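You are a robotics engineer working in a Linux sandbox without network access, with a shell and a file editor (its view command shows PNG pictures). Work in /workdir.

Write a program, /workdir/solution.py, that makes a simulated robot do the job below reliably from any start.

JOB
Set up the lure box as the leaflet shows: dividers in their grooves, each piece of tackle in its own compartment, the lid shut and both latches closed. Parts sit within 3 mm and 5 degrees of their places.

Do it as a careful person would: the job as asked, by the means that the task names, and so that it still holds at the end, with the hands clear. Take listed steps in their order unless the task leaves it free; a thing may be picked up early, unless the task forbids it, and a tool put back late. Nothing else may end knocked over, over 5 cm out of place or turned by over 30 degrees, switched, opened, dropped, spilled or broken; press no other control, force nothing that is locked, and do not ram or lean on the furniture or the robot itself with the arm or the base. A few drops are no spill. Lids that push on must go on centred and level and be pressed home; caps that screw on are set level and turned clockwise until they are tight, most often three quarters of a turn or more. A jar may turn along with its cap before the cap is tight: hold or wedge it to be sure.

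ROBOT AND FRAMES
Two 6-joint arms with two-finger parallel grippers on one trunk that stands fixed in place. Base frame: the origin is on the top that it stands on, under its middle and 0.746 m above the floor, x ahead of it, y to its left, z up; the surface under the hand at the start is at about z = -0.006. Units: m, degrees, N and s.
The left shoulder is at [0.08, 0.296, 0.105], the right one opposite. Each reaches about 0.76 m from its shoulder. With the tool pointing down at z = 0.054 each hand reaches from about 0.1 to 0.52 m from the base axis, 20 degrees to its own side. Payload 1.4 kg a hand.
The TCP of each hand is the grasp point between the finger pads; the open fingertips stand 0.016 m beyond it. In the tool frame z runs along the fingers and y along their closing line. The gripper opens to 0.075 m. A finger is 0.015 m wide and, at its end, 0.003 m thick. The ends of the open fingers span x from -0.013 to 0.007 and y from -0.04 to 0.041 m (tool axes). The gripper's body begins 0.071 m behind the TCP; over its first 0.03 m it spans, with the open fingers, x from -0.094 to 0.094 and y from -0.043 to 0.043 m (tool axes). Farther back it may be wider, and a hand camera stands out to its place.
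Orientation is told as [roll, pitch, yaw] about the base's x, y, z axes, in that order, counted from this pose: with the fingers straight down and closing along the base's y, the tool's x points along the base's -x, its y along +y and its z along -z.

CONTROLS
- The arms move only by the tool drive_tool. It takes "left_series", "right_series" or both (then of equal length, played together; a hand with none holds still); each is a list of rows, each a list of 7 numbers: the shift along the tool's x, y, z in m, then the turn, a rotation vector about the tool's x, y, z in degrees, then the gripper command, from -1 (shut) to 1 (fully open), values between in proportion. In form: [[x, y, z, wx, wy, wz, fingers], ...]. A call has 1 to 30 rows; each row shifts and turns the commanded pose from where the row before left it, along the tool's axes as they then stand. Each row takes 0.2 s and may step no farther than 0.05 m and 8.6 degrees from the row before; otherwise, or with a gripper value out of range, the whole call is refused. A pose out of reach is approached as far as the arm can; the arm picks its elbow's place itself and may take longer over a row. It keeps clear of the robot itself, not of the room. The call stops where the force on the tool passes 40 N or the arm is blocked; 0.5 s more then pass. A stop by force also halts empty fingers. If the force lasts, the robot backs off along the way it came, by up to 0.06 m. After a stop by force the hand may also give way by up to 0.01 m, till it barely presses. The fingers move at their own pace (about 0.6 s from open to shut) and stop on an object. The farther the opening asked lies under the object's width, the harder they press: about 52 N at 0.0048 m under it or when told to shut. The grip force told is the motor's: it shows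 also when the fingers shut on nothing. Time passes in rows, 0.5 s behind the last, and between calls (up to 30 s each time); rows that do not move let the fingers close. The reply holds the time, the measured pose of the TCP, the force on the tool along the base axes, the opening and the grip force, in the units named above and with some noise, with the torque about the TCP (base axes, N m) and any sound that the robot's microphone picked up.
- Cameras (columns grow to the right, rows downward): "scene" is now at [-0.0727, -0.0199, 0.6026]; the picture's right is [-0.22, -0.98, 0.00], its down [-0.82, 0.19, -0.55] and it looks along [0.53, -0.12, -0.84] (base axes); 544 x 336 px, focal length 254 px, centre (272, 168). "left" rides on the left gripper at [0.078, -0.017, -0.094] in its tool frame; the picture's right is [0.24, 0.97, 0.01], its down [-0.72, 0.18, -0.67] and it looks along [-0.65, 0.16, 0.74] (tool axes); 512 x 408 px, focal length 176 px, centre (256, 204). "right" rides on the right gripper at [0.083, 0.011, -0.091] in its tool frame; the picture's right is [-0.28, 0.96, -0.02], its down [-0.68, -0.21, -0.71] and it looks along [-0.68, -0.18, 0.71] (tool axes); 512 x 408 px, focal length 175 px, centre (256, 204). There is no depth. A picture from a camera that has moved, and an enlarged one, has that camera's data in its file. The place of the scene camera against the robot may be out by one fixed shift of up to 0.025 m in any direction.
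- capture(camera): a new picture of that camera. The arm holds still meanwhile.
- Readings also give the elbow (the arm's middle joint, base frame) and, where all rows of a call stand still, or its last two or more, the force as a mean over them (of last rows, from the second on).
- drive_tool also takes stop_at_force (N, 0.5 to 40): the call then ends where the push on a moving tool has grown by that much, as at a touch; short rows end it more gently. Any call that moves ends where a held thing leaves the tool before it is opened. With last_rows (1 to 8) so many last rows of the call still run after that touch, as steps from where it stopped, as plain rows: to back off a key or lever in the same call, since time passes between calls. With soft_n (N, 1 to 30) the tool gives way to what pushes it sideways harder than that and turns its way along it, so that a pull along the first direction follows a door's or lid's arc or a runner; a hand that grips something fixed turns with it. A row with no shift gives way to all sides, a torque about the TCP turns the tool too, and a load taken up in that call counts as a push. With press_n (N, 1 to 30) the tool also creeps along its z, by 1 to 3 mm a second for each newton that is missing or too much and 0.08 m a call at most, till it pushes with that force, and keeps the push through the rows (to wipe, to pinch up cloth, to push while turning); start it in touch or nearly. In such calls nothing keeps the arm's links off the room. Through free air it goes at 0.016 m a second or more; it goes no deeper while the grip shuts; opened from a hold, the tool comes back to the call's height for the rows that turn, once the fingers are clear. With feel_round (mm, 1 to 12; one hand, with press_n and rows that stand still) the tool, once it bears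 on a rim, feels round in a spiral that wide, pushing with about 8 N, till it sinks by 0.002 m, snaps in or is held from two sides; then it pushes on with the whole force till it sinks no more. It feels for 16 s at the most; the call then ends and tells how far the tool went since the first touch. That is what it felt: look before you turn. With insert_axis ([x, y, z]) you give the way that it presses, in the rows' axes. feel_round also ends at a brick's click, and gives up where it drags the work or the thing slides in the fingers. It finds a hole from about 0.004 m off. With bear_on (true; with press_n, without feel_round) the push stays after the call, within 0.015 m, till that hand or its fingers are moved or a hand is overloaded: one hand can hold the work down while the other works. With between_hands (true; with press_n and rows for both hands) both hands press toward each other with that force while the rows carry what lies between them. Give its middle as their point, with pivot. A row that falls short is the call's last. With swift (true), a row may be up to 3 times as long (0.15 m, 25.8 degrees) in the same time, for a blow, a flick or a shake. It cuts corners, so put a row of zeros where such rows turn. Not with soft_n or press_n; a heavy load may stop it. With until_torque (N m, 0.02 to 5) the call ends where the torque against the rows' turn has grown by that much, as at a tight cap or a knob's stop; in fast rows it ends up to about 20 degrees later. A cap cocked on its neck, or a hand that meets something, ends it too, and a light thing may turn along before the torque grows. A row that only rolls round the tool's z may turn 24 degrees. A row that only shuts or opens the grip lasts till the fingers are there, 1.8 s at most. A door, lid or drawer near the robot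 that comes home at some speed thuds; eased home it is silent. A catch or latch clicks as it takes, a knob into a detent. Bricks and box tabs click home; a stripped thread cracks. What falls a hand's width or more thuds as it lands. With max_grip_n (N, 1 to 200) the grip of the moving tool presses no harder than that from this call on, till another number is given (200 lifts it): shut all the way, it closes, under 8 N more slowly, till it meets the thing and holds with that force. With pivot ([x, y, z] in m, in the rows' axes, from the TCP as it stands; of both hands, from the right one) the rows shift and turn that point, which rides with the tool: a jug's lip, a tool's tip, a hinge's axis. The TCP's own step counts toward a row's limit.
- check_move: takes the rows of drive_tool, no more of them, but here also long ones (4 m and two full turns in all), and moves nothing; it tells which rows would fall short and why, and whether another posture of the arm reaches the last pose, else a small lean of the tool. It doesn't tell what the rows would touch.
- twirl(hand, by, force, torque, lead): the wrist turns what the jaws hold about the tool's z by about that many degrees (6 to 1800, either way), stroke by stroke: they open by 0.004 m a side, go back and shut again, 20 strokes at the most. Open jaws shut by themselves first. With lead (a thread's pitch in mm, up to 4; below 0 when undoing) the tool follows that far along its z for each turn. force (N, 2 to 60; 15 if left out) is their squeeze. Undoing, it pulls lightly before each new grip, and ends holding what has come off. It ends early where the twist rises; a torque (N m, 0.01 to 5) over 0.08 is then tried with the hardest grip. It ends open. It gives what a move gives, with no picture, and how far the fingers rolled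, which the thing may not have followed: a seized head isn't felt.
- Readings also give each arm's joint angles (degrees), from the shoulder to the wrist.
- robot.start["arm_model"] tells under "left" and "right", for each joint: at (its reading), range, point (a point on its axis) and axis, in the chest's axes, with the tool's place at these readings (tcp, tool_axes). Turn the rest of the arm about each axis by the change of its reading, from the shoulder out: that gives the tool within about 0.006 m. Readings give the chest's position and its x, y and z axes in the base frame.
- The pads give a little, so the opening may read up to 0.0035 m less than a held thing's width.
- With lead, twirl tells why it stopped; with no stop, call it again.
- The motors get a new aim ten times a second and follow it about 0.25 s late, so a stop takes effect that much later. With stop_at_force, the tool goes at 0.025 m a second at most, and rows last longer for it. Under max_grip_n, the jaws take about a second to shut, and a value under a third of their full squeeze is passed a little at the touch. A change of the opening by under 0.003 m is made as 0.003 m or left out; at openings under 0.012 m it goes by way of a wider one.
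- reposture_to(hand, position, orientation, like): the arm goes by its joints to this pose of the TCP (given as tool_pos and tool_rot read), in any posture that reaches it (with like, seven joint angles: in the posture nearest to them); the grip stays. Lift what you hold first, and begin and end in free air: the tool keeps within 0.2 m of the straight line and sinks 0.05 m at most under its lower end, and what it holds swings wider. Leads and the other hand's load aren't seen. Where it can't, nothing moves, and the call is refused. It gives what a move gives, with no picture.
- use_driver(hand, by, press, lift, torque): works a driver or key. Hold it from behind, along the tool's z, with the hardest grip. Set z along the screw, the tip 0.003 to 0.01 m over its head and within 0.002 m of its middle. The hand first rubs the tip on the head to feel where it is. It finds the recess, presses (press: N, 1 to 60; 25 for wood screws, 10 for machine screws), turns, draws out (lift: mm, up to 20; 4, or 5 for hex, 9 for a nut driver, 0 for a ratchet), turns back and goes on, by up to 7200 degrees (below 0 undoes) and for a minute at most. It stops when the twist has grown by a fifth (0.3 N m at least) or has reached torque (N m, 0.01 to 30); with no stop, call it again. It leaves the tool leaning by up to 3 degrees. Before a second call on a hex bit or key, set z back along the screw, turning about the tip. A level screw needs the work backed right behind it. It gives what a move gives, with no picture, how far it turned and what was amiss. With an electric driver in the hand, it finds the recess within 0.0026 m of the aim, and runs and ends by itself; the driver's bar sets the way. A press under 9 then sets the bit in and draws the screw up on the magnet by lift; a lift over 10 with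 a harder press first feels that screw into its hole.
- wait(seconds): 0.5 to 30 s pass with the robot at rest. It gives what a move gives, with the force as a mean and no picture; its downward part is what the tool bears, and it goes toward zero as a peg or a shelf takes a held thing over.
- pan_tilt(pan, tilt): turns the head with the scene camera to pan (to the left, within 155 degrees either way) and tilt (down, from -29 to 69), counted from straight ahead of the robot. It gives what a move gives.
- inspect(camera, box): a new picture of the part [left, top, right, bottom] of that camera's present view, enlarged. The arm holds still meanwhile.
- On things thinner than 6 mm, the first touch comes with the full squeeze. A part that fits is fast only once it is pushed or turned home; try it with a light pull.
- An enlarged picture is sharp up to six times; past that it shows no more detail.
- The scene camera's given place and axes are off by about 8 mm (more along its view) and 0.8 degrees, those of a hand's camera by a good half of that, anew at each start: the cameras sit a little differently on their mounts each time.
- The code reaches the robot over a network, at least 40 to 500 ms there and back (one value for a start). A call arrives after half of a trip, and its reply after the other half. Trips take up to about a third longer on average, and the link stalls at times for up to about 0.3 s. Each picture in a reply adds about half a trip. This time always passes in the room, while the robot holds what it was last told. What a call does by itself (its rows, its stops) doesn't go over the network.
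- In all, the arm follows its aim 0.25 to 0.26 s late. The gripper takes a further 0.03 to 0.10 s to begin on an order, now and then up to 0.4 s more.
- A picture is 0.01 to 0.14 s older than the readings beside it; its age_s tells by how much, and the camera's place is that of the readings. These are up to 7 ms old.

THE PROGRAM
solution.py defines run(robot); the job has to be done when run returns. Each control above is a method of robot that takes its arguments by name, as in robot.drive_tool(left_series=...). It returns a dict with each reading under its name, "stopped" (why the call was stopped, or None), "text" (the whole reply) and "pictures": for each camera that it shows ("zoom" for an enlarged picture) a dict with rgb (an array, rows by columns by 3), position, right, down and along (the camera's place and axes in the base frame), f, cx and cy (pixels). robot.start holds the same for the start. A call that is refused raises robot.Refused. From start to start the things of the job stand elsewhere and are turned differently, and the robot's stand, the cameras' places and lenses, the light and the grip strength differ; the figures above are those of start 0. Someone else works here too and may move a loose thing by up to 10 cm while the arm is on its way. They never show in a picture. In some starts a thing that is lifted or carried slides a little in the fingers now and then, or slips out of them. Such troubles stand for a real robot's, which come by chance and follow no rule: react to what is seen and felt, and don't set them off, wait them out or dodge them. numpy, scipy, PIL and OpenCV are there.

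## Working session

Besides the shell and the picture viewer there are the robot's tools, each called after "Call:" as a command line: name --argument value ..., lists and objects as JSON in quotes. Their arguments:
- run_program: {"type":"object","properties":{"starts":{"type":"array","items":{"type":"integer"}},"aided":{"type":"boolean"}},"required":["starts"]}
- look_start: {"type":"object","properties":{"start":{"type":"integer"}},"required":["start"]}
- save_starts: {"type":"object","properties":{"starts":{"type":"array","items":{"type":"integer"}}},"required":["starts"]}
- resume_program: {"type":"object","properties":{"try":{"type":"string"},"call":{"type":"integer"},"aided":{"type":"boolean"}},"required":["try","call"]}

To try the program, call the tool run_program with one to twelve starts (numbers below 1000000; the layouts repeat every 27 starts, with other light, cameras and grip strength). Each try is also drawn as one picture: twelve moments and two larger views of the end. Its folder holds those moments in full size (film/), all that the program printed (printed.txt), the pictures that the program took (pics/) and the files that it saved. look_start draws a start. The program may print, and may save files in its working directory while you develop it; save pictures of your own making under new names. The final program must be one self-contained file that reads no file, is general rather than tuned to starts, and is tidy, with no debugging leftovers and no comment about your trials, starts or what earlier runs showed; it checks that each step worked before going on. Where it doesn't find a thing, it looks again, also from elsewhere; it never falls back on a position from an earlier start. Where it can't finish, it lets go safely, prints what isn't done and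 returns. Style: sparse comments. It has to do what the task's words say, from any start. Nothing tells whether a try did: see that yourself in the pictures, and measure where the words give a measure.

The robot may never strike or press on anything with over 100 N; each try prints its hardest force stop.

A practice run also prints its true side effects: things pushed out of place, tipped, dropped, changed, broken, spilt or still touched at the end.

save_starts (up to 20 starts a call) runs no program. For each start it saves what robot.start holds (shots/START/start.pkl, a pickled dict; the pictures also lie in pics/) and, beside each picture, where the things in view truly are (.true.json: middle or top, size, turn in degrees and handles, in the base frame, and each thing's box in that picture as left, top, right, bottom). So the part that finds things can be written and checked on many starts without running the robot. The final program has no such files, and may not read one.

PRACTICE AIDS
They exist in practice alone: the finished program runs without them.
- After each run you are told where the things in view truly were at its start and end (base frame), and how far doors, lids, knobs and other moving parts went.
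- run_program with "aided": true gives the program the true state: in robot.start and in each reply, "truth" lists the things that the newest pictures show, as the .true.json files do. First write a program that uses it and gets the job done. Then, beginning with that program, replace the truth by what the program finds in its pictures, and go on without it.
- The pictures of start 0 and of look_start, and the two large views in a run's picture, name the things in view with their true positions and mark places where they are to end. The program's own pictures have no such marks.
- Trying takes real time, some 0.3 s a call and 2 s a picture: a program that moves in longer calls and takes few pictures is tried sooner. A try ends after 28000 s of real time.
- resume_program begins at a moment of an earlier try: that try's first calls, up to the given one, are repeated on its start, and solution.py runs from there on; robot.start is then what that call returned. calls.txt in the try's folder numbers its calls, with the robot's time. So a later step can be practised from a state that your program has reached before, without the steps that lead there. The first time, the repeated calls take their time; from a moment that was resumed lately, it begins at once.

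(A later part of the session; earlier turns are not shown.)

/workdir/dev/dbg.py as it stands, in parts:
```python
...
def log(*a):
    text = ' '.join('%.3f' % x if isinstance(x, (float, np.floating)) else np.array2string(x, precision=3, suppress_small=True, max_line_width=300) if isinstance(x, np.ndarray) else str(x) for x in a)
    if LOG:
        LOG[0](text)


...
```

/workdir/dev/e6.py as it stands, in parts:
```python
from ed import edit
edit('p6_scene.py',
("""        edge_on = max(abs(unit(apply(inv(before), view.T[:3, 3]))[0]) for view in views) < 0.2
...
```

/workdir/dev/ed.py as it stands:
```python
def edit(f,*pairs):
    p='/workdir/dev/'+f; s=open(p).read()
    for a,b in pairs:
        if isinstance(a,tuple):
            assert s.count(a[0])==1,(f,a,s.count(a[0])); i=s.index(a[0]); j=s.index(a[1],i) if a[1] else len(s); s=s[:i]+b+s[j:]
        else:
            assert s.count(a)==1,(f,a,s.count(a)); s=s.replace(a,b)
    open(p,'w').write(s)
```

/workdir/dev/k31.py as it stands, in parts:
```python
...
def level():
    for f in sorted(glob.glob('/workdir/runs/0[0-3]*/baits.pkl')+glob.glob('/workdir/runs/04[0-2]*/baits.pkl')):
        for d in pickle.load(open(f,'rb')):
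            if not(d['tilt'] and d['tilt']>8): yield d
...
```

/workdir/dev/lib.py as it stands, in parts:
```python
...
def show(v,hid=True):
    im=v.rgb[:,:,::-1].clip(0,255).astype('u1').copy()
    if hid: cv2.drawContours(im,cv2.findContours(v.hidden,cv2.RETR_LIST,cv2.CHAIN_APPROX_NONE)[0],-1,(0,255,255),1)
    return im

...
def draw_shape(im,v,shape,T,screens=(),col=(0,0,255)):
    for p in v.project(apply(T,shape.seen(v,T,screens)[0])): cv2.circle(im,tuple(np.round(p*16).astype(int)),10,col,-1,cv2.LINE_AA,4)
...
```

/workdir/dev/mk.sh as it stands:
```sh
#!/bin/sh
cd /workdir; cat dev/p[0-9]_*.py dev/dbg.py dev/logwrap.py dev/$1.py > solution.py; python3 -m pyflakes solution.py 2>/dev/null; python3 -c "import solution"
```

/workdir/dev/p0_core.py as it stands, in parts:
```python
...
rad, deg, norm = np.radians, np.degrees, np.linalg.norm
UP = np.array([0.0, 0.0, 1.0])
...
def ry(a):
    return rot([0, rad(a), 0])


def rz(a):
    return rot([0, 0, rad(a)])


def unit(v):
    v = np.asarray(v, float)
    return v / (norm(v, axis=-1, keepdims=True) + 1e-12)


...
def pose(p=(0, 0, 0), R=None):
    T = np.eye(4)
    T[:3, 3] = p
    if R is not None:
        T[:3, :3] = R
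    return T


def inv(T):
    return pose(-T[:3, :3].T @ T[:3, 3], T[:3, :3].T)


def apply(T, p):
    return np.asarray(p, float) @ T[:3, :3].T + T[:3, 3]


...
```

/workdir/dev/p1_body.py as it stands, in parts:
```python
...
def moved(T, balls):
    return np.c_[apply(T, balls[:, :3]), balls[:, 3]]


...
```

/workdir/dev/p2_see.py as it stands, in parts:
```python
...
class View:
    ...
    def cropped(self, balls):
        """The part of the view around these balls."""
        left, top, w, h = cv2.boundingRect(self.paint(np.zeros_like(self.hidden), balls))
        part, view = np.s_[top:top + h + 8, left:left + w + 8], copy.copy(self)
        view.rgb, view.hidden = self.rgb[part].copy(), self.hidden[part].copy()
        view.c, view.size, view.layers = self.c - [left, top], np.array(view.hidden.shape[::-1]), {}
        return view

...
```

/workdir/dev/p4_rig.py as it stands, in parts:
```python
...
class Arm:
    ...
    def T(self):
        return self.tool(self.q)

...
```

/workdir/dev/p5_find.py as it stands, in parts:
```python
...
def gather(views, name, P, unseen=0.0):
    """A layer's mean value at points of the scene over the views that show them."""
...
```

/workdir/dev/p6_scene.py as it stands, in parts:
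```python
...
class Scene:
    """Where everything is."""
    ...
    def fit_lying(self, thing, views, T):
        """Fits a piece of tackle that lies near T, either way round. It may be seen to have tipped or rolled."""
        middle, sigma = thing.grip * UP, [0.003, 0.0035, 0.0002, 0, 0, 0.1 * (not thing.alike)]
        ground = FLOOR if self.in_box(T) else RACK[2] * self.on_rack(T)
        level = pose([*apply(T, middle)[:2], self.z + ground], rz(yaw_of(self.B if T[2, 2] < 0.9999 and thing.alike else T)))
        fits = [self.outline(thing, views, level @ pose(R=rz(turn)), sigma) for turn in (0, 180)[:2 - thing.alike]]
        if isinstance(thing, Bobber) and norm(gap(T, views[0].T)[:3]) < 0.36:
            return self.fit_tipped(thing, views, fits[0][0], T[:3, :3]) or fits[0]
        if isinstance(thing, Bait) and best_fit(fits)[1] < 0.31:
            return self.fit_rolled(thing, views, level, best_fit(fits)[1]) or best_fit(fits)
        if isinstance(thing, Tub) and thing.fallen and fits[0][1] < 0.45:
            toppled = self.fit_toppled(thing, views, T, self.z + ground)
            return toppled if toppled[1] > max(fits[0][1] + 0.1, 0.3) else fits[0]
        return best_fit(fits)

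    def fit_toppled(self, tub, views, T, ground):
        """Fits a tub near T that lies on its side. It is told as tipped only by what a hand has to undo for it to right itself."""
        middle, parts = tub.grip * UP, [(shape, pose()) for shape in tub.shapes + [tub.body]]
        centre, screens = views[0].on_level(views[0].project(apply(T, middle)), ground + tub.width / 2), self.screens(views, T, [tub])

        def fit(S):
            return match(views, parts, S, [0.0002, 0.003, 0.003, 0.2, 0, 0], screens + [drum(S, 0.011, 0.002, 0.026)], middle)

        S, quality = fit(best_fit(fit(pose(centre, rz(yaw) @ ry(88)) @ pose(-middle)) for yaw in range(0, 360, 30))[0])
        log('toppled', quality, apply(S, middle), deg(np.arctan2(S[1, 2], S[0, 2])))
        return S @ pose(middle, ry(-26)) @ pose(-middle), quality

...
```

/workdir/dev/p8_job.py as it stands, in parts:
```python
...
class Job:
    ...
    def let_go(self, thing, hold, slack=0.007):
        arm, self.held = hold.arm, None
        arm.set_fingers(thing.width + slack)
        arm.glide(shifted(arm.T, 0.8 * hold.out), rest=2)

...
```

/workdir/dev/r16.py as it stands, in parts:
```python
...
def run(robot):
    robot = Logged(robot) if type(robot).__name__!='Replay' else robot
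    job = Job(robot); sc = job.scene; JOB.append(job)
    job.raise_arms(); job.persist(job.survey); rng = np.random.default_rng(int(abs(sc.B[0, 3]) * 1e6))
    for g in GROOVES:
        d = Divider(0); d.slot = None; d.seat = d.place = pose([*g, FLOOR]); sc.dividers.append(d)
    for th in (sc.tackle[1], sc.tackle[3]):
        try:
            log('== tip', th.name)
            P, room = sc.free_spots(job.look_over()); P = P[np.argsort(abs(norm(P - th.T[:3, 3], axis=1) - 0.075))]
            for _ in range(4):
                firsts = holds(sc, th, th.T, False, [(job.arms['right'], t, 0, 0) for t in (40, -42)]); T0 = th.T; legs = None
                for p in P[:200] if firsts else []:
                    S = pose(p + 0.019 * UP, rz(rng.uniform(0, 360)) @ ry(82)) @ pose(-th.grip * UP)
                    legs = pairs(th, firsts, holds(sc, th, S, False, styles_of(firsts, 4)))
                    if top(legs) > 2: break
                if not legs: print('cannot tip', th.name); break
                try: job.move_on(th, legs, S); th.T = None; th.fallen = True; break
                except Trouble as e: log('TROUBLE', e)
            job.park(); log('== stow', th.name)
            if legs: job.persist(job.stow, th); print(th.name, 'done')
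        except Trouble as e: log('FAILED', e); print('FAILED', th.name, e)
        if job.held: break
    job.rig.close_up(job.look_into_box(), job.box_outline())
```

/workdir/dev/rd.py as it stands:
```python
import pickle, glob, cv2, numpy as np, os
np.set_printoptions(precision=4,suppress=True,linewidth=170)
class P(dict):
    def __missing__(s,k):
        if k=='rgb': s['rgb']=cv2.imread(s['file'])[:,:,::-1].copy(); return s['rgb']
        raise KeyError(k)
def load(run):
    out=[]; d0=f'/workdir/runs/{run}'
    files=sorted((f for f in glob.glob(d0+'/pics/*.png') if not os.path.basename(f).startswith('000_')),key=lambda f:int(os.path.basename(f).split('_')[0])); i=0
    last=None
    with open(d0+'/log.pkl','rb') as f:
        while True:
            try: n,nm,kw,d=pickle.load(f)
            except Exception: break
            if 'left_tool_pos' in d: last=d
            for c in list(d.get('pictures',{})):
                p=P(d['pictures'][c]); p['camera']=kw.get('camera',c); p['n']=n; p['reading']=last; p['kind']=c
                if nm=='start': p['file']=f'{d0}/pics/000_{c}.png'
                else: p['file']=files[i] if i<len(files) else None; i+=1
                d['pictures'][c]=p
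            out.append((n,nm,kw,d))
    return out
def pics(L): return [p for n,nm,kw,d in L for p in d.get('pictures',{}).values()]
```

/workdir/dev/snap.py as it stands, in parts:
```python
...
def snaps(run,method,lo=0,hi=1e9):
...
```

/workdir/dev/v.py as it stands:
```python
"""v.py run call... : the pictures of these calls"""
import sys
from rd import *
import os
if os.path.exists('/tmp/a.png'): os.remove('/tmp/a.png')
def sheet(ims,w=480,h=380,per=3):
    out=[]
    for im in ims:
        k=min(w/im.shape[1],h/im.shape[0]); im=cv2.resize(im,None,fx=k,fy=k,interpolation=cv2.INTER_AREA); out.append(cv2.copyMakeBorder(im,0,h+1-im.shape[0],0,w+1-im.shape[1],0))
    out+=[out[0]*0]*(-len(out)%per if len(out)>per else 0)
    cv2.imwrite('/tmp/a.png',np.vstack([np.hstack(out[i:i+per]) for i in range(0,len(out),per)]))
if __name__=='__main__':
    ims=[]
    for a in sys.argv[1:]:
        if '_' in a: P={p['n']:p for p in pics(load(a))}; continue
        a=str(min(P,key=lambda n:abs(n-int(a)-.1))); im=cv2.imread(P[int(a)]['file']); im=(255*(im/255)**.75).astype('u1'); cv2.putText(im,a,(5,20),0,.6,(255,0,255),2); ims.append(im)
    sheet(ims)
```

Call:
run_program --starts '[500,3,5,8,11,20]'

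```text
start 500: the program ran to its end; ended at 830 s after 293 calls; force stops 0; side effects: none; picture: runs/063_start500/film.png
truly, at the start (base frame, m): lure box middle [0.365, -0.132, 0.019], turned -49.0 degrees; divider middle [0.353, -0.404, 0.022], turned -50.0 degrees; divider middle [0.366, -0.436, 0.022], turned -50.0 degrees; divider middle [0.397, -0.455, 0.022], turned -50.0 degrees; divider middle [0.419, -0.481, 0.022], turned -50.0 degrees; divider middle [0.44, -0.506, 0.022], turned -50.0 degrees; divider middle [0.463, -0.533, 0.022], turned -50.0 degrees; round bobber middle [0.561, -0.323, 0.014], turned 123.0 degrees; split shot tub middle [0.227, 0.006, 0.011], turned 20.0 degrees; round bobber middle [0.519, -0.439, 0.014], turned 95.0 degrees; swivel tub middle [0.649, -0.326, 0.011], turned 152.0 degrees; leader spool middle [0.228, -0.378, 0.006], turned 114.0 degrees; small crankbait middle [0.094, -0.071, 0.006], turned -152.0 degrees; small crankbait middle [0.231, 0.112, 0.006], turned -171.0 degrees; small crankbait middle [0.156, -0.218, 0.006], turned 2.0 degrees; lure box lid middle [0.476, -0.036, 0.108], turned to 130.0 degrees (shut 0.0, open 130.0)
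truly, at the end (base frame, m): lure box middle [0.365, -0.132, 0.019], turned -49.0 degrees; divider middle [0.353, -0.404, 0.022], turned -50.0 degrees; divider middle [0.366, -0.436, 0.022], turned -50.0 degrees; divider middle [0.397, -0.455, 0.022], turned -50.0 degrees; divider middle [0.419, -0.481, 0.022], turned -50.0 degrees; divider middle [0.44, -0.506, 0.022], turned -50.0 degrees; divider middle [0.463, -0.533, 0.022], turned -50.0 degrees; split shot tub middle [0.293, -0.108, 0.015], turned 7.0 degrees; round bobber middle [0.519, -0.439, 0.014], turned 95.0 degrees; leader spool middle [0.228, -0.378, 0.006], turned 114.0 degrees; small crankbait middle [0.094, -0.071, 0.006], turned -152.0 degrees; small crankbait middle [0.231, 0.112, 0.006], turned -171.0 degrees; small crankbait middle [0.156, -0.218, 0.006], turned 2.0 degrees; right lure box latch middle [0.336, -0.256, 0.025], turned to 70.0 degrees (shut 0.0, open 70.0); left lure box latch middle [0.239, -0.142, 0.025], turned to 70.0 degrees (shut 0.0, open 70.0); lure box lid middle [0.476, -0.036, 0.108], turned to 130.0 degrees (shut 0.0, open 130.0)
truly, parts that move: lure box lid turns from 0 (shut) to 130 (open) degrees: 130 at the start, 130 to 130 on the way, 130 at the end; right lure box latch turns from 0 (shut) to 70 (open) degrees: 70 at the start, 70 to 70 on the way, 70 at the end; left lure box latch turns from 0 (shut) to 70 (open) degrees: 70 at the start, 70 to 70 on the way, 70 at the end
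split shot tub done
FAILED swivel tub the swivel tub is out of reach

start 3: the program crashed; ended at 137 s after 79 calls; force stops 0; side effects: tb shot is still touched; picture: runs/063_start3/film.png
truly, at the start (base frame, m): lure box middle [0.283, -0.231, 0.016], turned -51.0 degrees; divider middle [0.448, -0.416, 0.019], turned -81.0 degrees; divider middle [0.453, -0.449, 0.019], turned -81.0 degrees; divider middle [0.458, -0.483, 0.019], turned -81.0 degrees; divider middle [0.464, -0.516, 0.019], turned -81.0 degrees; divider middle [0.469, -0.55, 0.019], turned -81.0 degrees; divider middle [0.474, -0.584, 0.019], turned -81.0 degrees; round bobber middle [0.392, -0.639, 0.01], turned -142.0 degrees; split shot tub middle [0.552, -0.3, 0.007], turned -69.0 degrees; round bobber middle [0.341, -0.504, 0.01], turned 103.0 degrees; swivel tub middle [0.536, -0.37, 0.007], turned -95.0 degrees; leader spool middle [0.205, -0.414, 0.002], turned -63.0 degrees; small crankbait middle [0.207, 0.116, 0.002], turned 14.0 degrees; small crankbait middle [-0.014, -0.222, 0.002], turned 146.0 degrees; small crankbait middle [0.097, -0.08, 0.002], turned -163.0 degrees; right lure box latch middle [0.25, -0.354, 0.021], turned to 70.0 degrees (shut 0.0, open 70.0)
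truly, at the end (base frame, m): lure box middle [0.283, -0.231, 0.016], turned -51.0 degrees; divider middle [0.448, -0.416, 0.019], turned -81.0 degrees; divider middle [0.453, -0.449, 0.019], turned -81.0 degrees; divider middle [0.458, -0.483, 0.019], turned -81.0 degrees; divider middle [0.464, -0.516, 0.019], turned -81.0 degrees; divider middle [0.469, -0.55, 0.019], turned -81.0 degrees; divider middle [0.474, -0.584, 0.019], turned -81.0 degrees; round bobber middle [0.392, -0.639, 0.01], turned -142.0 degrees; split shot tub middle [0.363, 0.094, 0.057], turned 78.0 degrees; round bobber middle [0.341, -0.504, 0.01], turned 103.0 degrees; swivel tub middle [0.536, -0.37, 0.007], turned -95.0 degrees; leader spool middle [0.205, -0.414, 0.002], turned -63.0 degrees; small crankbait middle [0.207, 0.116, 0.002], turned 14.0 degrees; small crankbait middle [-0.014, -0.222, 0.002], turned 146.0 degrees; small crankbait middle [0.097, -0.08, 0.002], turned -163.0 degrees; lure box lid middle [0.398, -0.139, 0.104], turned to 130.0 degrees (shut 0.0, open 130.0)
truly, parts that move: right lure box latch turns from 0 (shut) to 70 (open) degrees: 70 at the start, 70 to 70 on the way, 70 at the end; lure box lid turns from 0 (shut) to 130 (open) degrees: 130 at the start, 130 to 130 on the way, 130 at the end; left lure box latch turns from 0 (shut) to 70 (open) degrees: 70 at the start, 70 to 70 on the way, 70 at the end
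Traceback (most recent call last):
  File "solution.py", line 2922, in run
    firsts = holds(sc, th, th.T, False, [(job.arms['right'], t, 0, 0) for t in (40, -42)]); T0 = th.T; legs = None
  File "solution.py", line 1869, in holds
    found = [rated(thing, T, Hold(0, *style, yaw, None), spaces[style[0]], boxed) for style in styles for yaw in thing.yaws]
             ~~~~~^^^^^^^^^^^^^^^^^^^^^^^^^^^^^^^^^^^^^^^^^^^^^^^^^^^^^^^^^^^^^^^
  File "solution.py", line 1830, in rated
    G, best = grasp(thing, T, hold), None
              ~~~~~^^^^^^^^^^^^^^^^
  File "solution.py", line 1819, in grasp
    return T @ pose([hold.shift, 0, max(thing.grip, 0.0025 - low)] - R @ PAD - short, R)
           ~~^~~~~~~~~~~~~~~~~~~~~~~~~~~~~~~~~~~~~~~~~~~~~~~~~~~~~~~~~~~~~~~~~~~~~~~~~~~
ValueError: matmul: Input operand 0 does not have enough dimensions (has 0, gufunc core with signature (n?,k),(k,m?)->(n?,m?) requires 1)

start 5: the program ran to its end; ended at 288 s after 167 calls; force stops 0; side effects: none; picture: runs/063_start5/film.png
truly, at the start (base frame, m): lure box middle [0.278, 0.109, 0.02], turned 99.0 degrees; divider middle [0.441, -0.135, 0.023], turned -4.0 degrees; divider middle [0.475, -0.137, 0.023], turned -4.0 degrees; divider middle [0.509, -0.14, 0.023], turned -4.0 degrees; divider middle [0.542, -0.142, 0.023], turned -4.0 degrees; divider middle [0.576, -0.145, 0.023], turned -4.0 degrees; divider middle [0.61, -0.148, 0.023], turned -4.0 degrees; round bobber middle [0.717, -0.149, 0.015], turned -128.0 degrees; split shot tub middle [0.428, -0.041, 0.012], turned 84.0 degrees; round bobber middle [0.219, -0.198, 0.015], turned 117.0 degrees; swivel tub middle [0.117, -0.18, 0.012], turned -101.0 degrees; leader spool middle [0.37,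 -0.236, 0.007], turned 12.0 degrees; small crankbait middle [0.006, 0.134, 0.007], turned -82.0 degrees; small crankbait middle [0.293, -0.129, 0.007], turned -16.0 degrees; small crankbait middle [0.105, -0.105, 0.007], turned 99.0 degrees; right lure box latch middle [0.368, 0.199, 0.026], turned to 70.0 degrees (shut 0.0, open 70.0)
truly, at the end (base frame, m): lure box middle [0.278, 0.109, 0.02], turned 99.0 degrees; divider middle [0.441, -0.135, 0.023], turned -4.0 degrees; divider middle [0.475, -0.137, 0.023], turned -4.0 degrees; divider middle [0.509, -0.14, 0.023], turned -4.0 degrees; divider middle [0.542, -0.142, 0.023], turned -4.0 degrees; divider middle [0.576, -0.145, 0.023], turned -4.0 degrees; divider middle [0.61, -0.148, 0.023], turned -4.0 degrees; split shot tub middle [0.326, 0.05, 0.016], turned 107.0 degrees; round bobber middle [0.219, -0.198, 0.015], turned 117.0 degrees; swivel tub middle [0.117, -0.18, 0.012], turned -101.0 degrees; leader spool middle [0.37, -0.236, 0.007], turned 12.0 degrees; small crankbait middle [0.006, 0.134, 0.007], turned -82.0 degrees; small crankbait middle [0.293, -0.129, 0.007], turned -16.0 degrees; small crankbait middle [0.105, -0.105, 0.007], turned 99.0 degrees; lure box lid middle [0.133, 0.086, 0.109], turned to 130.0 degrees (shut 0.0, open 130.0); left lure box latch middle [0.391, 0.051, 0.026], turned to 70.0 degrees (shut 0.0, open 70.0)
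truly, parts that move: right lure box latch turns from 0 (shut) to 70 (open) degrees: 70 at the start, 70 to 70 on the way, 70 at the end; lure box lid turns from 0 (shut) to 130 (open) degrees: 130 at the start, 130 to 130 on the way, 130 at the end; left lure box latch turns from 0 (shut) to 70 (open) degrees: 70 at the start, 70 to 70 on the way, 70 at the end
split shot tub done
cannot tip swivel tub

start 8: the program ran to its end; ended at 592 s after 244 calls; force stops 0; side effects: none; picture: runs/063_start8/film.png
truly, at the start (base frame, m): lure box middle [0.335, -0.082, 0.015], turned 50.0 degrees; divider middle [0.426, -0.294, 0.018], turned -37.0 degrees; divider middle [0.453, -0.315, 0.018], turned -37.0 degrees; divider middle [0.481, -0.335, 0.018], turned -37.0 degrees; divider middle [0.508, -0.355, 0.018], turned -37.0 degrees; divider middle [0.535, -0.376, 0.018], turned -37.0 degrees; divider middle [0.562, -0.396, 0.018], turned -37.0 degrees; round bobber middle [0.291, -0.284, 0.009], turned 21.0 degrees; split shot tub middle [0.498, -0.17, 0.006], turned -163.0 degrees; round bobber middle [0.417, -0.436, 0.009], turned 143.0 degrees; swivel tub middle [0.149, 0.003, 0.006], turned 104.0 degrees; leader spool middle [0.646, -0.326, 0.001], turned -34.0 degrees; small crankbait middle [0.215, 0.026, 0.001], turned -38.0 degrees; small crankbait middle [0.223, 0.18, 0.001], turned -156.0 degrees; small crankbait middle [0.167, -0.294, 0.001], turned 41.0 degrees; left lure box latch middle [0.364, -0.206, 0.02], turned to 70.0 degrees (shut 0.0, open 70.0)
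truly, at the end (base frame, m): lure box middle [0.335, -0.082, 0.015], turned 50.0 degrees; round bobber middle [0.291, -0.284, 0.009], turned 21.0 degrees; split shot tub middle [0.284, -0.374, 0.008], turned -18.0 degrees; swivel tub middle [0.149, 0.003, 0.006], turned 104.0 degrees; small crankbait middle [0.215, 0.026, 0.001], turned -38.0 degrees; small crankbait middle [0.223, 0.18, 0.001], turned -156.0 degrees; small crankbait middle [0.167, -0.294, 0.001], turned 41.0 degrees; lure box lid middle [0.223, 0.013, 0.103], turned to 130.0 degrees (shut 0.0, open 130.0); left lure box latch middle [0.364, -0.206, 0.02], turned to 70.0 degrees (shut 0.0, open 70.0); right lure box latch middle [0.461, -0.091, 0.02], turned to 70.0 degrees (shut 0.0, open 70.0); diving lip middle [0.004, 0.178, 0.01], turned -46.0 degrees; slotted block middle [-0.024, 0.173, 0.001], turned -49.0 degrees
truly, parts that move: left lure box latch turns from 0 (shut) to 70 (open) degrees: 70 at the start, 70 to 70 on the way, 70 at the end; lure box lid turns from 0 (shut) to 130 (open) degrees: 130 at the start, 130 to 130 on the way, 130 at the end; right lure box latch turns from 0 (shut) to 70 (open) degrees: 70 at the start, 70 to 70 on the way, 70 at the end
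FAILED split shot tub the split shot tub is out of reach
cannot tip swivel tub

start 11: the program crashed; ended at 130 s after 112 calls; force stops 0; side effects: none; picture: runs/063_start11/film.png
truly, at the start (base frame, m): lure box middle [0.436, -0.202, 0.017], turned -4.0 degrees; divider middle [0.316, -0.39, 0.02], turned -133.0 degrees; divider middle [0.293, -0.415, 0.02], turned -133.0 degrees; divider middle [0.27, -0.44, 0.02], turned -133.0 degrees; divider middle [0.246, -0.464, 0.02], turned -133.0 degrees; divider middle [0.223, -0.489, 0.02], turned -133.0 degrees; divider middle [0.2, -0.514, 0.02], turned -133.0 degrees; round bobber middle [0.192, -0.647, 0.011], turned -99.0 degrees; split shot tub middle [0.129, -0.4, 0.008], turned 152.0 degrees; round bobber middle [0.195, -0.082, 0.011], turned 99.0 degrees; swivel tub middle [0.339, -0.47, 0.008], turned -171.0 degrees; leader spool middle [0.427, -0.427, 0.003], turned 111.0 degrees; small crankbait middle [0.39, -0.025, 0.003], turned 112.0 degrees; small crankbait middle [0.318, 0.001, 0.003], turned -76.0 degrees; small crankbait middle [0.278, 0.074, 0.003], turned -115.0 degrees; lead weight middle [0.388, 0.344, 0.006], turned -108.0 degrees
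truly, at the end (base frame, m): lure box middle [0.436, -0.202, 0.017], turned -4.0 degrees; divider middle [0.293, -0.415, 0.02], turned -133.0 degrees; divider middle [0.27, -0.44, 0.02], turned -133.0 degrees; divider middle [0.246, -0.464, 0.02], turned -133.0 degrees; divider middle [0.223, -0.489, 0.02], turned -133.0 degrees; divider middle [0.2, -0.514, 0.02], turned -133.0 degrees; round bobber middle [0.192, -0.647, 0.011], turned -99.0 degrees; split shot tub middle [0.153, -0.379, 0.008], turned 149.0 degrees; round bobber middle [0.195, -0.082, 0.011], turned 99.0 degrees; swivel tub middle [0.339, -0.47, 0.008], turned -171.0 degrees; small crankbait middle [0.39, -0.025, 0.003], turned 112.0 degrees; small crankbait middle [0.318, 0.001, 0.003], turned -76.0 degrees; small crankbait middle [0.278, 0.074, 0.003], turned -115.0 degrees; divider block middle [0.259, -0.451, 0.003], turned -133.0 degrees; left lure box latch middle [0.354, -0.298, 0.022], turned to 70.0 degrees (shut 0.0, open 70.0); right lure box latch middle [0.503, -0.309, 0.022], turned to 70.0 degrees (shut 0.0, open 70.0)
truly, parts that move: left lure box latch turns from 0 (shut) to 70 (open) degrees: 70 at the start, 70 to 70 on the way, 70 at the end; right lure box latch turns from 0 (shut) to 70 (open) degrees: 70 at the start, 70 to 70 on the way, 70 at the end; lure box lid turns from 0 (shut) to 130 (open) degrees: 130 at the start, 130 to 130 on the way, 130 at the end
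Traceback (most recent call last):
  File "solution.py", line 2922, in run
    firsts = holds(sc, th, th.T, False, [(job.arms['right'], t, 0, 0) for t in (40, -42)]); T0 = th.T; legs = None
  File "solution.py", line 1869, in holds
    found = [rated(thing, T, Hold(0, *style, yaw, None), spaces[style[0]], boxed) for style in styles for yaw in thing.yaws]
             ~~~~~^^^^^^^^^^^^^^^^^^^^^^^^^^^^^^^^^^^^^^^^^^^^^^^^^^^^^^^^^^^^^^^
  File "solution.py", line 1830, in rated
    G, best = grasp(thing, T, hold), None
              ~~~~~^^^^^^^^^^^^^^^^
  File "solution.py", line 1819, in grasp
    return T @ pose([hold.shift, 0, max(thing.grip, 0.0025 - low)] - R @ PAD - short, R)
           ~~^~~~~~~~~~~~~~~~~~~~~~~~~~~~~~~~~~~~~~~~~~~~~~~~~~~~~~~~~~~~~~~~~~~~~~~~~~~
ValueError: matmul: Input operand 0 does not have enough dimensions (has 0, gufunc core with signature (n?,k),(k,m?)->(n?,m?) requires 1)

start 20: the program ran to its end; ended at 513 s after 296 calls; force stops 0; side effects: none; picture: runs/063_start20/film.png
truly, at the start (base frame, m): lure box middle [0.412, -0.153, 0.021], turned -32.0 degrees; divider middle [0.38, -0.331, 0.024], turned -40.0 degrees; divider middle [0.407, -0.353, 0.024], turned -40.0 degrees; divider middle [0.433, -0.375, 0.024], turned -40.0 degrees; divider middle [0.459, -0.397, 0.024], turned -40.0 degrees; divider middle [0.484, -0.418, 0.024], turned -40.0 degrees; divider middle [0.511, -0.441, 0.024], turned -40.0 degrees; round bobber middle [0.242, 0.104, 0.015], turned 142.0 degrees; split shot tub middle [0.51, -0.565, 0.012], turned 133.0 degrees; round bobber middle [0.263, -0.265, 0.015], turned -63.0 degrees; swivel tub middle [0.648, -0.281, 0.012], turned 120.0 degrees; leader spool middle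 [0.716, -0.367, 0.007], turned 110.0 degrees; small crankbait middle [0.33, 0.075, 0.007], turned -116.0 degrees; small crankbait middle [0.199, -0.124, 0.007], turned 6.0 degrees; small crankbait middle [0.218, -0.339, 0.007], turned -140.0 degrees; lure box lid middle [0.489, -0.028, 0.109], turned to 130.0 degrees (shut 0.0, open 130.0)
truly, at the end (base frame, m): lure box middle [0.412, -0.153, 0.021], turned -32.0 degrees; divider middle [0.407, -0.353, 0.024], turned -40.0 degrees; divider middle [0.433, -0.375, 0.024], turned -40.0 degrees; divider middle [0.459, -0.397, 0.024], turned -40.0 degrees; divider middle [0.484, -0.418, 0.024], turned -40.0 degrees; divider middle [0.511, -0.441, 0.024], turned -40.0 degrees; round bobber middle [0.242, 0.104, 0.015], turned 142.0 degrees; split shot tub middle [0.335, -0.151, 0.016], turned -69.0 degrees; round bobber middle [0.263, -0.265, 0.015], turned -63.0 degrees; swivel tub middle [0.411, -0.198, 0.016], turned 86.0 degrees; leader spool middle [0.716, -0.367, 0.007], turned 110.0 degrees; small crankbait middle [0.33, 0.075, 0.007], turned -116.0 degrees; small crankbait middle [0.199, -0.124, 0.007], turned 6.0 degrees; small crankbait middle [0.218, -0.339, 0.007], turned -140.0 degrees; left lure box latch middle [0.294, -0.201, 0.026], turned to 70.0 degrees (shut 0.0, open 70.0); right lure box latch middle [0.422, -0.279, 0.026], turned to 70.0 degrees (shut 0.0, open 70.0)
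truly, parts that move: lure box lid turns from 0 (shut) to 130 (open) degrees: 130 at the start, 130 to 130 on the way, 130 at the end; left lure box latch turns from 0 (shut) to 70 (open) degrees: 70 at the start, 70 to 70 on the way, 70 at the end; right lure box latch turns from 0 (shut) to 70 (open) degrees: 70 at the start, 70 to 70 on the way, 70 at the end
split shot tub done
swivel tub done
```

```bash
cd /workdir && for r in 500 5 8 20; do echo "=== $r"; grep -v " go \| box \| cal \|rough\| down \|hover\|near \| rack " runs/063_start$r/out.txt | awk '/== stow/{p=1} /== tip/{p=0} p' | awk '{$2="";print}' | sed 's/ \+/ /g; s/split shot //; s/swivel //' | cut -c1-120 | uniq | head -64; done
```

```text
=== 500
78 == stow tub
84 toppled 0.265 [ 0.29 -0.111 0.019] 40.830
85 toppled 0.315 [ 0.277 -0.118 0.02 ] -140.994
85 seat tub 0.315 [ -2.1 0.4 6.6 49. 48. -82. ]
89 toppled 0.651 [0.159 0.064 0.015] 174.789
89 found tub [0.178 0.062 0.005] 175.137 0.322 0.651
91 plan tub 12.800 13.550 -inf
98 stopover 15.065 [ 0.22 0.02 -0.001]
101 found yellow bobber [ 0.506 -0.43 -0.001] 0.000 0.297 0.340
101 found yellow bobber [ 0.501 -0.424 -0.001] 0.000 0.245 0.281
101 refresh yellow bobber True 0.064 0.016
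102 toppled 0.515 [0.159 0.062 0.015] 169.879
102 sight 0.515
102 take tub 12.800 right (40, 0, 0, 180) 12.800 moved [-0.1 3.5 0.1 4. 0.1 -3.1]
104 found yellow bobber [ 0.492 -0.414 -0.001] 0.000 0.263 0.165
104 found yellow bobber [ 0.592 -0.535 -0.001] 0.000 0.217 -0.011
104 found yellow bobber [ 0.492 -0.418 -0.001] 0.000 0.222 0.167
104 keeled 0.187 0.155 -155.000
104 found blue crankbait [ 0.22 0.109 -0.001] -178.090 0.557 0.155
105 toppled 0.519 [0.159 0.062 0.015] 170.014
105 sight 0.519
105 take tub 12.800 right (40, 0, 0, 180) 12.800 moved [ 0.2 0. 0.3 0.3 -0.1 1. ]
108 gripped None 0.001 30.600 [1.0, -0.5, 3.0]
113 held 0.598 [-7.9 4.8 1. 12.6 21.9 -0. ]
116 plan tub 14.000 13.550 16.260
118 found red bobber [ 0.574 -0.337 -0.001] 0.000 0.459 0.344
118 found red bobber [ 0.565 -0.33 -0.001] 0.000 0.457 0.320
118 found red bobber [ 0.598 -0.356 -0.001] 0.000 0.330 -0.029
118 refresh red bobber True -0.048 0.019
118 found yellow bobber [ 0.509 -0.432 -0.001] 0.000 0.297 0.334
118 refresh yellow bobber True 0.243 0.012
119 sight 0.653
119 take tub 13.550 right (-15, 0, 0, 0) 13.550 moved [-17.3 6.6 -0.3 0. 0. 0. ]
119 TROUBLE the tub is not where it was
119 plan tub 14.000 13.550 16.260
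121 found red bobber [ 0.574 -0.337 -0.001] 0.000 0.477 0.000
121 found yellow bobber [ 0.509 -0.432 -0.001] 0.000 0.278 0.338
121 refresh yellow bobber True 0.226 0.012
122 sight 0.677
122 take tub 13.550 right (-15, 0, 0, 0) 13.550 moved [0.1 0.2 0.1 0. 0. 0. ]
124 found yellow bobber [ 0.508 -0.43 -0.001] 0.000 0.242 0.331
124 refresh yellow bobber True 0.015 0.014
125 sight 0.647
125 take tub 13.550 right (-15, 0, 0, 0) 13.550 moved [-0.7 -0.2 -0. 0. 0. 0. ]
128 gripped None 0.001 30.600 [1.0, 0.3, 3.2]
135 held 0.562 [ 0. 0. 1.2 -0. 0. 0. ]
144 set [0.054 0.12 0.675]
148 seat tub 0.650 [ 0.2 -0.2 -0.1 0. 0. -0. ]
174 == stow tub
180 toppled 0.465 [ 0.348 -0.178 0.019] 35.931
181 toppled 0.408 [ 0.348 -0.18 0.019] 39.215
181 seat tub 0.408 [ 2.9 -22.9 6.3 -48.5 48.2 78.1]
181 plan tub -inf 13.550 -inf
188 NO SLIDE box
194 NO SLIDE rack
194 TROUBLE the tub is out of reach
194 plan tub -inf 13.550 -inf
200 NO SLIDE box
206 NO SLIDE rack
206 TROUBLE the tub is out of reach
206 plan tub -inf 13.550 -inf
212 NO SLIDE box
218 NO SLIDE rack
218 TROUBLE the tub is out of reach
=== 5
79 == stow tub
86 toppled 0.145 [0.336 0.046 0.02 ] -24.808
87 toppled 0.094 [0.336 0.046 0.02 ] -10.336
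87 seat tub 0.039 [ 0.7 -0.3 0. 0. 0. 0. ]
99 toppled 0.505 [ 0.504 -0.259 0.016] -102.731
99 found tub [ 0.508 -0.241 0.006] -101.886 0.385 0.505
101 plan tub 13.400 13.550 12.838
103 rolled 0.636 0.621 -0.272 35.115
103 found red bobber [ 0.72 -0.168 -0.005] -3.152 0.418 0.636
103 refresh red bobber False 0.053 0.010
104 toppled 0.449 [ 0.501 -0.262 0.016] -101.856
104 sight 0.449
104 take tub 10.504 right (-22, 0, 0, 0) 10.855 moved [ 1.4 -2.5 3.3 -0.8 0. 0.4]
107 toppled 0.464 [ 0.501 -0.259 0.016] -101.781
107 sight 0.464
107 take tub 10.504 right (-22, 0, 0, 0) 9.010 moved [-1.1 -0.3 -2.3 0.3 0.5 0.9]
111 gripped None 0.001 30.600 [0.9, -0.1, 2.4]
118 held 0.680 [-11.8 0.7 3.1 -0. 26.3 0. ]
118 TROUBLE the tub has turned in the fingers
118 plan tub 12.830 13.550 -inf
118 stopover 4.517 [ 0.48 -0.38 -0. ]
121 held 0.655 [ 2.1 1. -0.7 0. 0. 0. ]
124 plan tub 14.000 13.550 16.260
126 found red bobber [ 0.715 -0.159 -0. ] 0.000 0.521 0.474
126 refresh red bobber True 0.445 0.006
127 sight 0.674
127 take tub 13.550 right (-15, 0, 0, 0) 13.550 moved [ 2.4 -0.6 -0.2 0. 0. 0. ]
129 found red bobber [ 0.714 -0.16 -0. ] 0.000 0.511 0.461
129 refresh red bobber True 0.381 0.008
130 sight 0.668
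130 take tub 13.550 right (-15, 0, 0, 0) 13.550 moved [-0.6 0.1 -0. 0. 0. 0. ]
134 gripped None 0.001 30.400 [-0.5, -0.9, 1.4]
140 held 0.658 [-0.4 1.4 -0.1 0. -0. -0. ]
151 set [-0.334 0.043 -0.027]
155 seat tub 0.702 [-0.3 -0.4 -0.1 0. 0. 0. ]
163 == stow tub
=== 8
104 == stow tub
111 toppled 0.121 [ 0.316 -0.152 0.014] -42.837
112 toppled 0.136 [ 0.307 -0.142 0.015] 143.766
112 seat tub 0.046 [ 1.8 9.7 0. 0. 0. -0. ]
124 toppled 0.610 [0.217 0.174 0.011] -76.450
124 found tub [0.213 0.192 0.001] -77.349 0.407 0.610
126 plan tub -inf 13.550 -inf
132 NO SLIDE box
138 NO SLIDE rack
138 TROUBLE the tub is out of reach
138 plan tub -inf 13.550 -inf
144 NO SLIDE box
150 NO SLIDE rack
150 TROUBLE the tub is out of reach
150 plan tub -inf 13.550 -inf
156 NO SLIDE box
162 NO SLIDE rack
162 TROUBLE the tub is out of reach
162 plan tub -inf 13.550 -inf
168 NO SLIDE box
174 NO SLIDE rack
174 TROUBLE the tub is out of reach
174 plan tub -inf 13.550 -inf
180 NO SLIDE box
186 NO SLIDE rack
186 TROUBLE the tub is out of reach
186 plan tub -inf 13.550 -inf
192 NO SLIDE box
198 NO SLIDE rack
198 TROUBLE the tub is out of reach
198 plan tub -inf 13.550 -inf
204 NO SLIDE box
210 NO SLIDE rack
210 TROUBLE the tub is out of reach
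210 plan tub -inf 13.550 -inf
216 NO SLIDE box
222 NO SLIDE rack
222 TROUBLE the tub is out of reach
222 plan tub -inf 13.550 -inf
228 NO SLIDE box
234 NO SLIDE rack
234 TROUBLE the tub is out of reach
234 FAILED the tub is out of reach
240 == stow tub
=== 20
75 == stow tub
81 toppled 0.152 [ 0.334 -0.161 0.019] 56.124
82 toppled 0.093 [ 0.334 -0.161 0.019] 52.503
82 seat tub 0.008 [-1.7 0.2 0. 0. 0. 0. ]
93 toppled 0.579 [ 0.42 -0.564 0.016] 168.910
93 found tub [ 0.438 -0.567 0.006] 167.665 0.986 0.579
95 plan tub 13.400 13.550 -inf
101 stopover 16.098 [ 0.32 -0.48 -0. ]
104 toppled 0.582 [ 0.419 -0.561 0.016] 172.956
104 sight 0.582
104 take tub 13.400 right (20, 0, 0, 180) 13.400 moved [ 0.5 -3.4 1.4 -3.2 -0.1 2.7]
107 toppled 0.527 [ 0.419 -0.561 0.016] 173.272
107 sight 0.527
107 take tub 13.400 right (20, 0, 0, 180) 12.350 moved [ 0.9 -0.9 -0.8 0.1 0.4 1. ]
111 gripped None 0.001 30.800 [0.5, -2.2, 3.6]
115 held 0.594 [ 1. -0.2 0.3 0. -0. -0. ]
119 plan tub 14.000 13.550 16.260
122 sight 0.659
122 take tub 13.550 right (-15, 0, 0, 0) 13.550 moved [ 5.7 4.9 -0.1 0. 0. 0. ]
125 sight 0.674
125 take tub 13.550 right (-15, 0, 0, 0) 13.550 moved [ 0.3 -0. -0. 0. 0. 0. ]
130 gripped None 0.001 30.400 [1.4, -0.1, 0.1]
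137 held 0.502 [-0.6 -0.4 0.3 0. -0. -0. ]
150 set [0.469 2.035 0.405]
154 seat tub 0.692 [ 0.6 2.2 -0.1 0. 0. 0. ]
154 plan tub 13.550 13.550 16.260
157 seat tub 0.690 [ 0.7 2.2 -0.1 0. 0. -0. ]
157 take tub 13.550 right (-15, 0, 0, 0) 13.550 moved [-0.1 0. -0. 0. 0. 0.1]
162 gripped None 0.002 30.400 [6.7, 1.5, 0.8]
166 set [-0.037 0.203 0.182]
170 seat tub 0.701 [-0.2 -0. -0.1 0. 0. -0. ]
199 == stow tub
205 toppled 0.072 [ 0.413 -0.21 0.019] 51.211
206 toppled 0.030 [ 0.417 -0.203 0.02 ] 87.482
206 seat tub 0.011 [ 1.3 -0.4 0. 0. 0. 0. ]
217 toppled 0.476 [ 0.421 -0.503 0.016] -133.232
217 found tub [ 0.434 -0.489 0.006] -132.355 0.390 0.476
219 plan tub 13.400 13.550 12.781
221 keeled 0.280 0.206 127.983
221 found blue crankbait [ 0.222 -0.113 -0. ] -50.724 0.575 0.206
221 keeled 0.192 0.134 -98.002
221 found blue crankbait [ 0.233 -0.126 -0. ] 127.587 0.569 0.134
221 refresh blue crankbait False 0.404 0.022
222 toppled 0.531 [ 0.419 -0.502 0.016] -137.152
222 sight 0.531
222 take tub 10.453 right (-22, 0, 0, 0) 9.213 moved [ 0. -1.2 1.1 2.7 0.5 -3.5]
225 toppled 0.339 [ 0.42 -0.501 0.016] -135.230
225 sight 0.339
225 toppled 0.284 [ 0.415 -0.516 0.015] 40.937
225 found tub [ 0.427 -0.522 -0. ] 0.000 0.181 0.048
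225 toppled 0.224 [ 0.426 -0.517 0.015] 36.486
225 found tub [ 0.432 -0.519 -0. ] 0.000 0.181 0.029
225 take tub 10.453 right (-22, 0, 0, 0) 8.976 moved [-0.4 0.1 -1. -0.5 0.1 3.4]
228 gripped None 0.001 30.400 [0.5, -0.6, 3.1]
236 held 0.501 [-9.5 -1.4 1.2 0. 26.3 0. ]
236 TROUBLE the tub has turned in the fingers
236 plan tub 12.830 13.550 -inf
236 stopover 4.517 [ 0.2 0. -0. ]
239 held 0.554 [ 1.4 -0.2 0. -0. -0. 0. ]
242 plan tub 14.000 13.550 16.260
245 sight 0.628
245 take tub 13.550 right (-15, 0, 0, 30) 13.550 moved [-0.5 3.2 -0.2 0. 0. 0. ]
248 sight 0.604
248 take tub 13.550 right (-15, 0, 0, 30) 13.550 moved [-0.5 -0.6 -0. 0. 0. 0. ]
```

```bash
cd /workdir/dev && cat > t1.py <<'EOF'
from snap import *
from v import sheet
import time
ims=[]
old=Scene.fit_toppled
def ft(self,tub,views,T,g):
    S,q=old(self,tub,views,T,g); v=views[0].cropped(moved(S,tub.balls+[0,0,0,.03]))
    im=show(v); R=S@pose(tub.grip*UP,ry(26))@pose(-tub.grip*UP)
    for s in tub.shapes+[tub.body]: draw_shape(im,v,s,R,[],(0,255,0))
    im=cv2.resize(im,None,fx=300/im.shape[0],fy=300/im.shape[0])
    n=unit(apply(inv(R),v.T[:3,3])*[1,1,0]); c=gather([views[0]],tub.mark,np.array([apply(R,[0.0155*rz(a)@n+z*UP for a in range(-60,61,10)]) for z in (0.024,0.01)])).mean(1)
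    cv2.putText(im,'q%.2f %.2f %.2f'%(q,*c),(5,20),0,.6,(255,0,255),2); ims.append(im) if q>0.25 else 0; return S,q
Scene.fit_toppled=ft
for run in sys.argv[1:]:
 for m in('recover','sight'):
  for i,job,a in snaps(run,m):
    if not a[0].fallen: continue
    try: getattr(job,m)(*a)
    except BaseException as e: print(run,m,i,type(e).__name__,e)
sheet(ims,250,230,6)
EOF
python3 t1.py 063_start8 063_start500 063_start20 063_start5 2>&1 | cut -c1-200 | tail
```

```text
Still running in the background as job /tmp/bash_jobs.1000/e89bd0e714cd (pid 4991).
```

View /tmp/a.png

```text
The path /tmp/a.png does not exist. Please provide a valid path.
```

```bash
cat /tmp/bash_jobs.1000/e89bd0e714cd/stdout
```

```text
063_start8 244 245 21
063_start500 293 294 46
063_start20 296 297 67
063_start5 167 168 33
```

View /tmp/a.png

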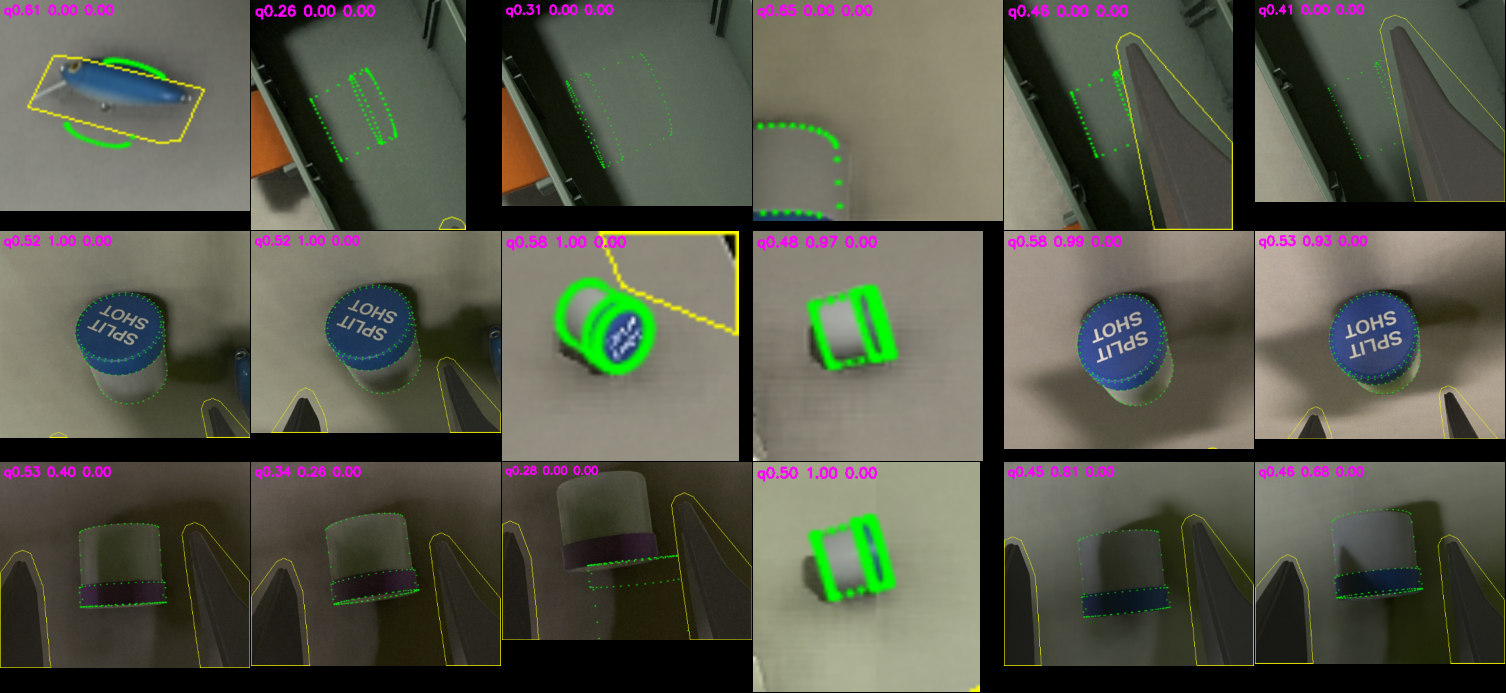

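```bash
cd /workdir/dev && cat > e1.py <<'EOF'
from ed import edit
edit('p6_scene.py',
("""            toppled = self.fit_toppled(thing, views, T, self.z + ground)
            return toppled if toppled[1] > max(fits[0][1] + 0.1, 0.3) else fits[0]
""","""            return self.fit_toppled(thing, views, T, level[2, 3], fits[0][1]) or fits[0]
"""),
(("    def fit_toppled(","        middle, parts ="),'''    def fit_toppled(self, tub, views, T, ground, upright_quality):
        """Fits a tub near T that lies on its side, else returns None.

        It is told as tipped only by what a hand has to undo for it to right itself.
        """
'''),
("""        log('toppled', quality, apply(S, middle), deg(np.arctan2(S[1, 2], S[0, 2])))
""","""        front = tub.width / 2 * unit(apply(inv(S), views[0].T[:3, 3]) * [1, 1, 0])
        arcs = np.array([apply(S, [rz(a) @ front + z * UP for a in range(-60, 61, 10)]) for z in (0.024, 0.01)])
        on_lid, on_body = gather(views[:1], tub.mark, arcs).mean(1)
        log('toppled', quality, apply(S, middle), deg(np.arctan2(S[1, 2], S[0, 2])), on_lid, on_body)
        if quality < max(0.3, upright_quality + 0.1) or on_lid < on_body + 0.1:
            return None
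"""))
edit('r16.py',("                except Trouble as e: log('TROUBLE', e)\n","""                except Trouble as e:
                    log('TROUBLE', e)
                    if job.held: job.let_go(th, job.hold, 0.014)
                    if th.T is None: th.fallen = True; break
"""))
EOF
python3 e1.py; cd /workdir; for r in 3 11; do grep -v " go \| box \| cal \|rough\|found" runs/063_start$r/out.txt | tail -7 | cut -c1-150; done; sh dev/mk.sh r16
```

```text
61 104 sight 0.582
61 104 take split shot tub 12.740 right (-42, 0, 0, 30) 12.740 moved [ 1.2 -1.4  0.1  0.   0.   0. ] 
64 108 sight 0.484
64 108 take split shot tub 12.740 right (-42, 0, 0, 30) 12.740 moved [-0.   1.6 -0.   0.   0.   0. ] 
70 118 gripped None 0.003 30.400 [-7.9, 0.9, -0.6]
79 137 held 0.405 [-4.8  0.  -0.9 -0.1 12.7 -0. ] 
79 137 TROUBLE the split shot tub has turned in the fingers
112 130 STOPPED stopped in row 9 (right hand): the held thing left the tool; the commanded pose is now the measured one
112 130 LOST split shot tub 0.000 right joints allow a turn about the tool's z of: [20.0, -60.0]
chest position: [-0.0, -0.0002, 0.1048]
chest axes: [[1.0, 0.0, 0.0], [0.0, 1.0, 0.0], [0.0, 0.0, 1.0]]
head pan, tilt: [-18.4, 58.1]
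stopped in row 9 (right hand): the held thing left the tool; the commanded pose is now the measured one
112 130 TROUBLE the split shot tub slipped from the fingers
```

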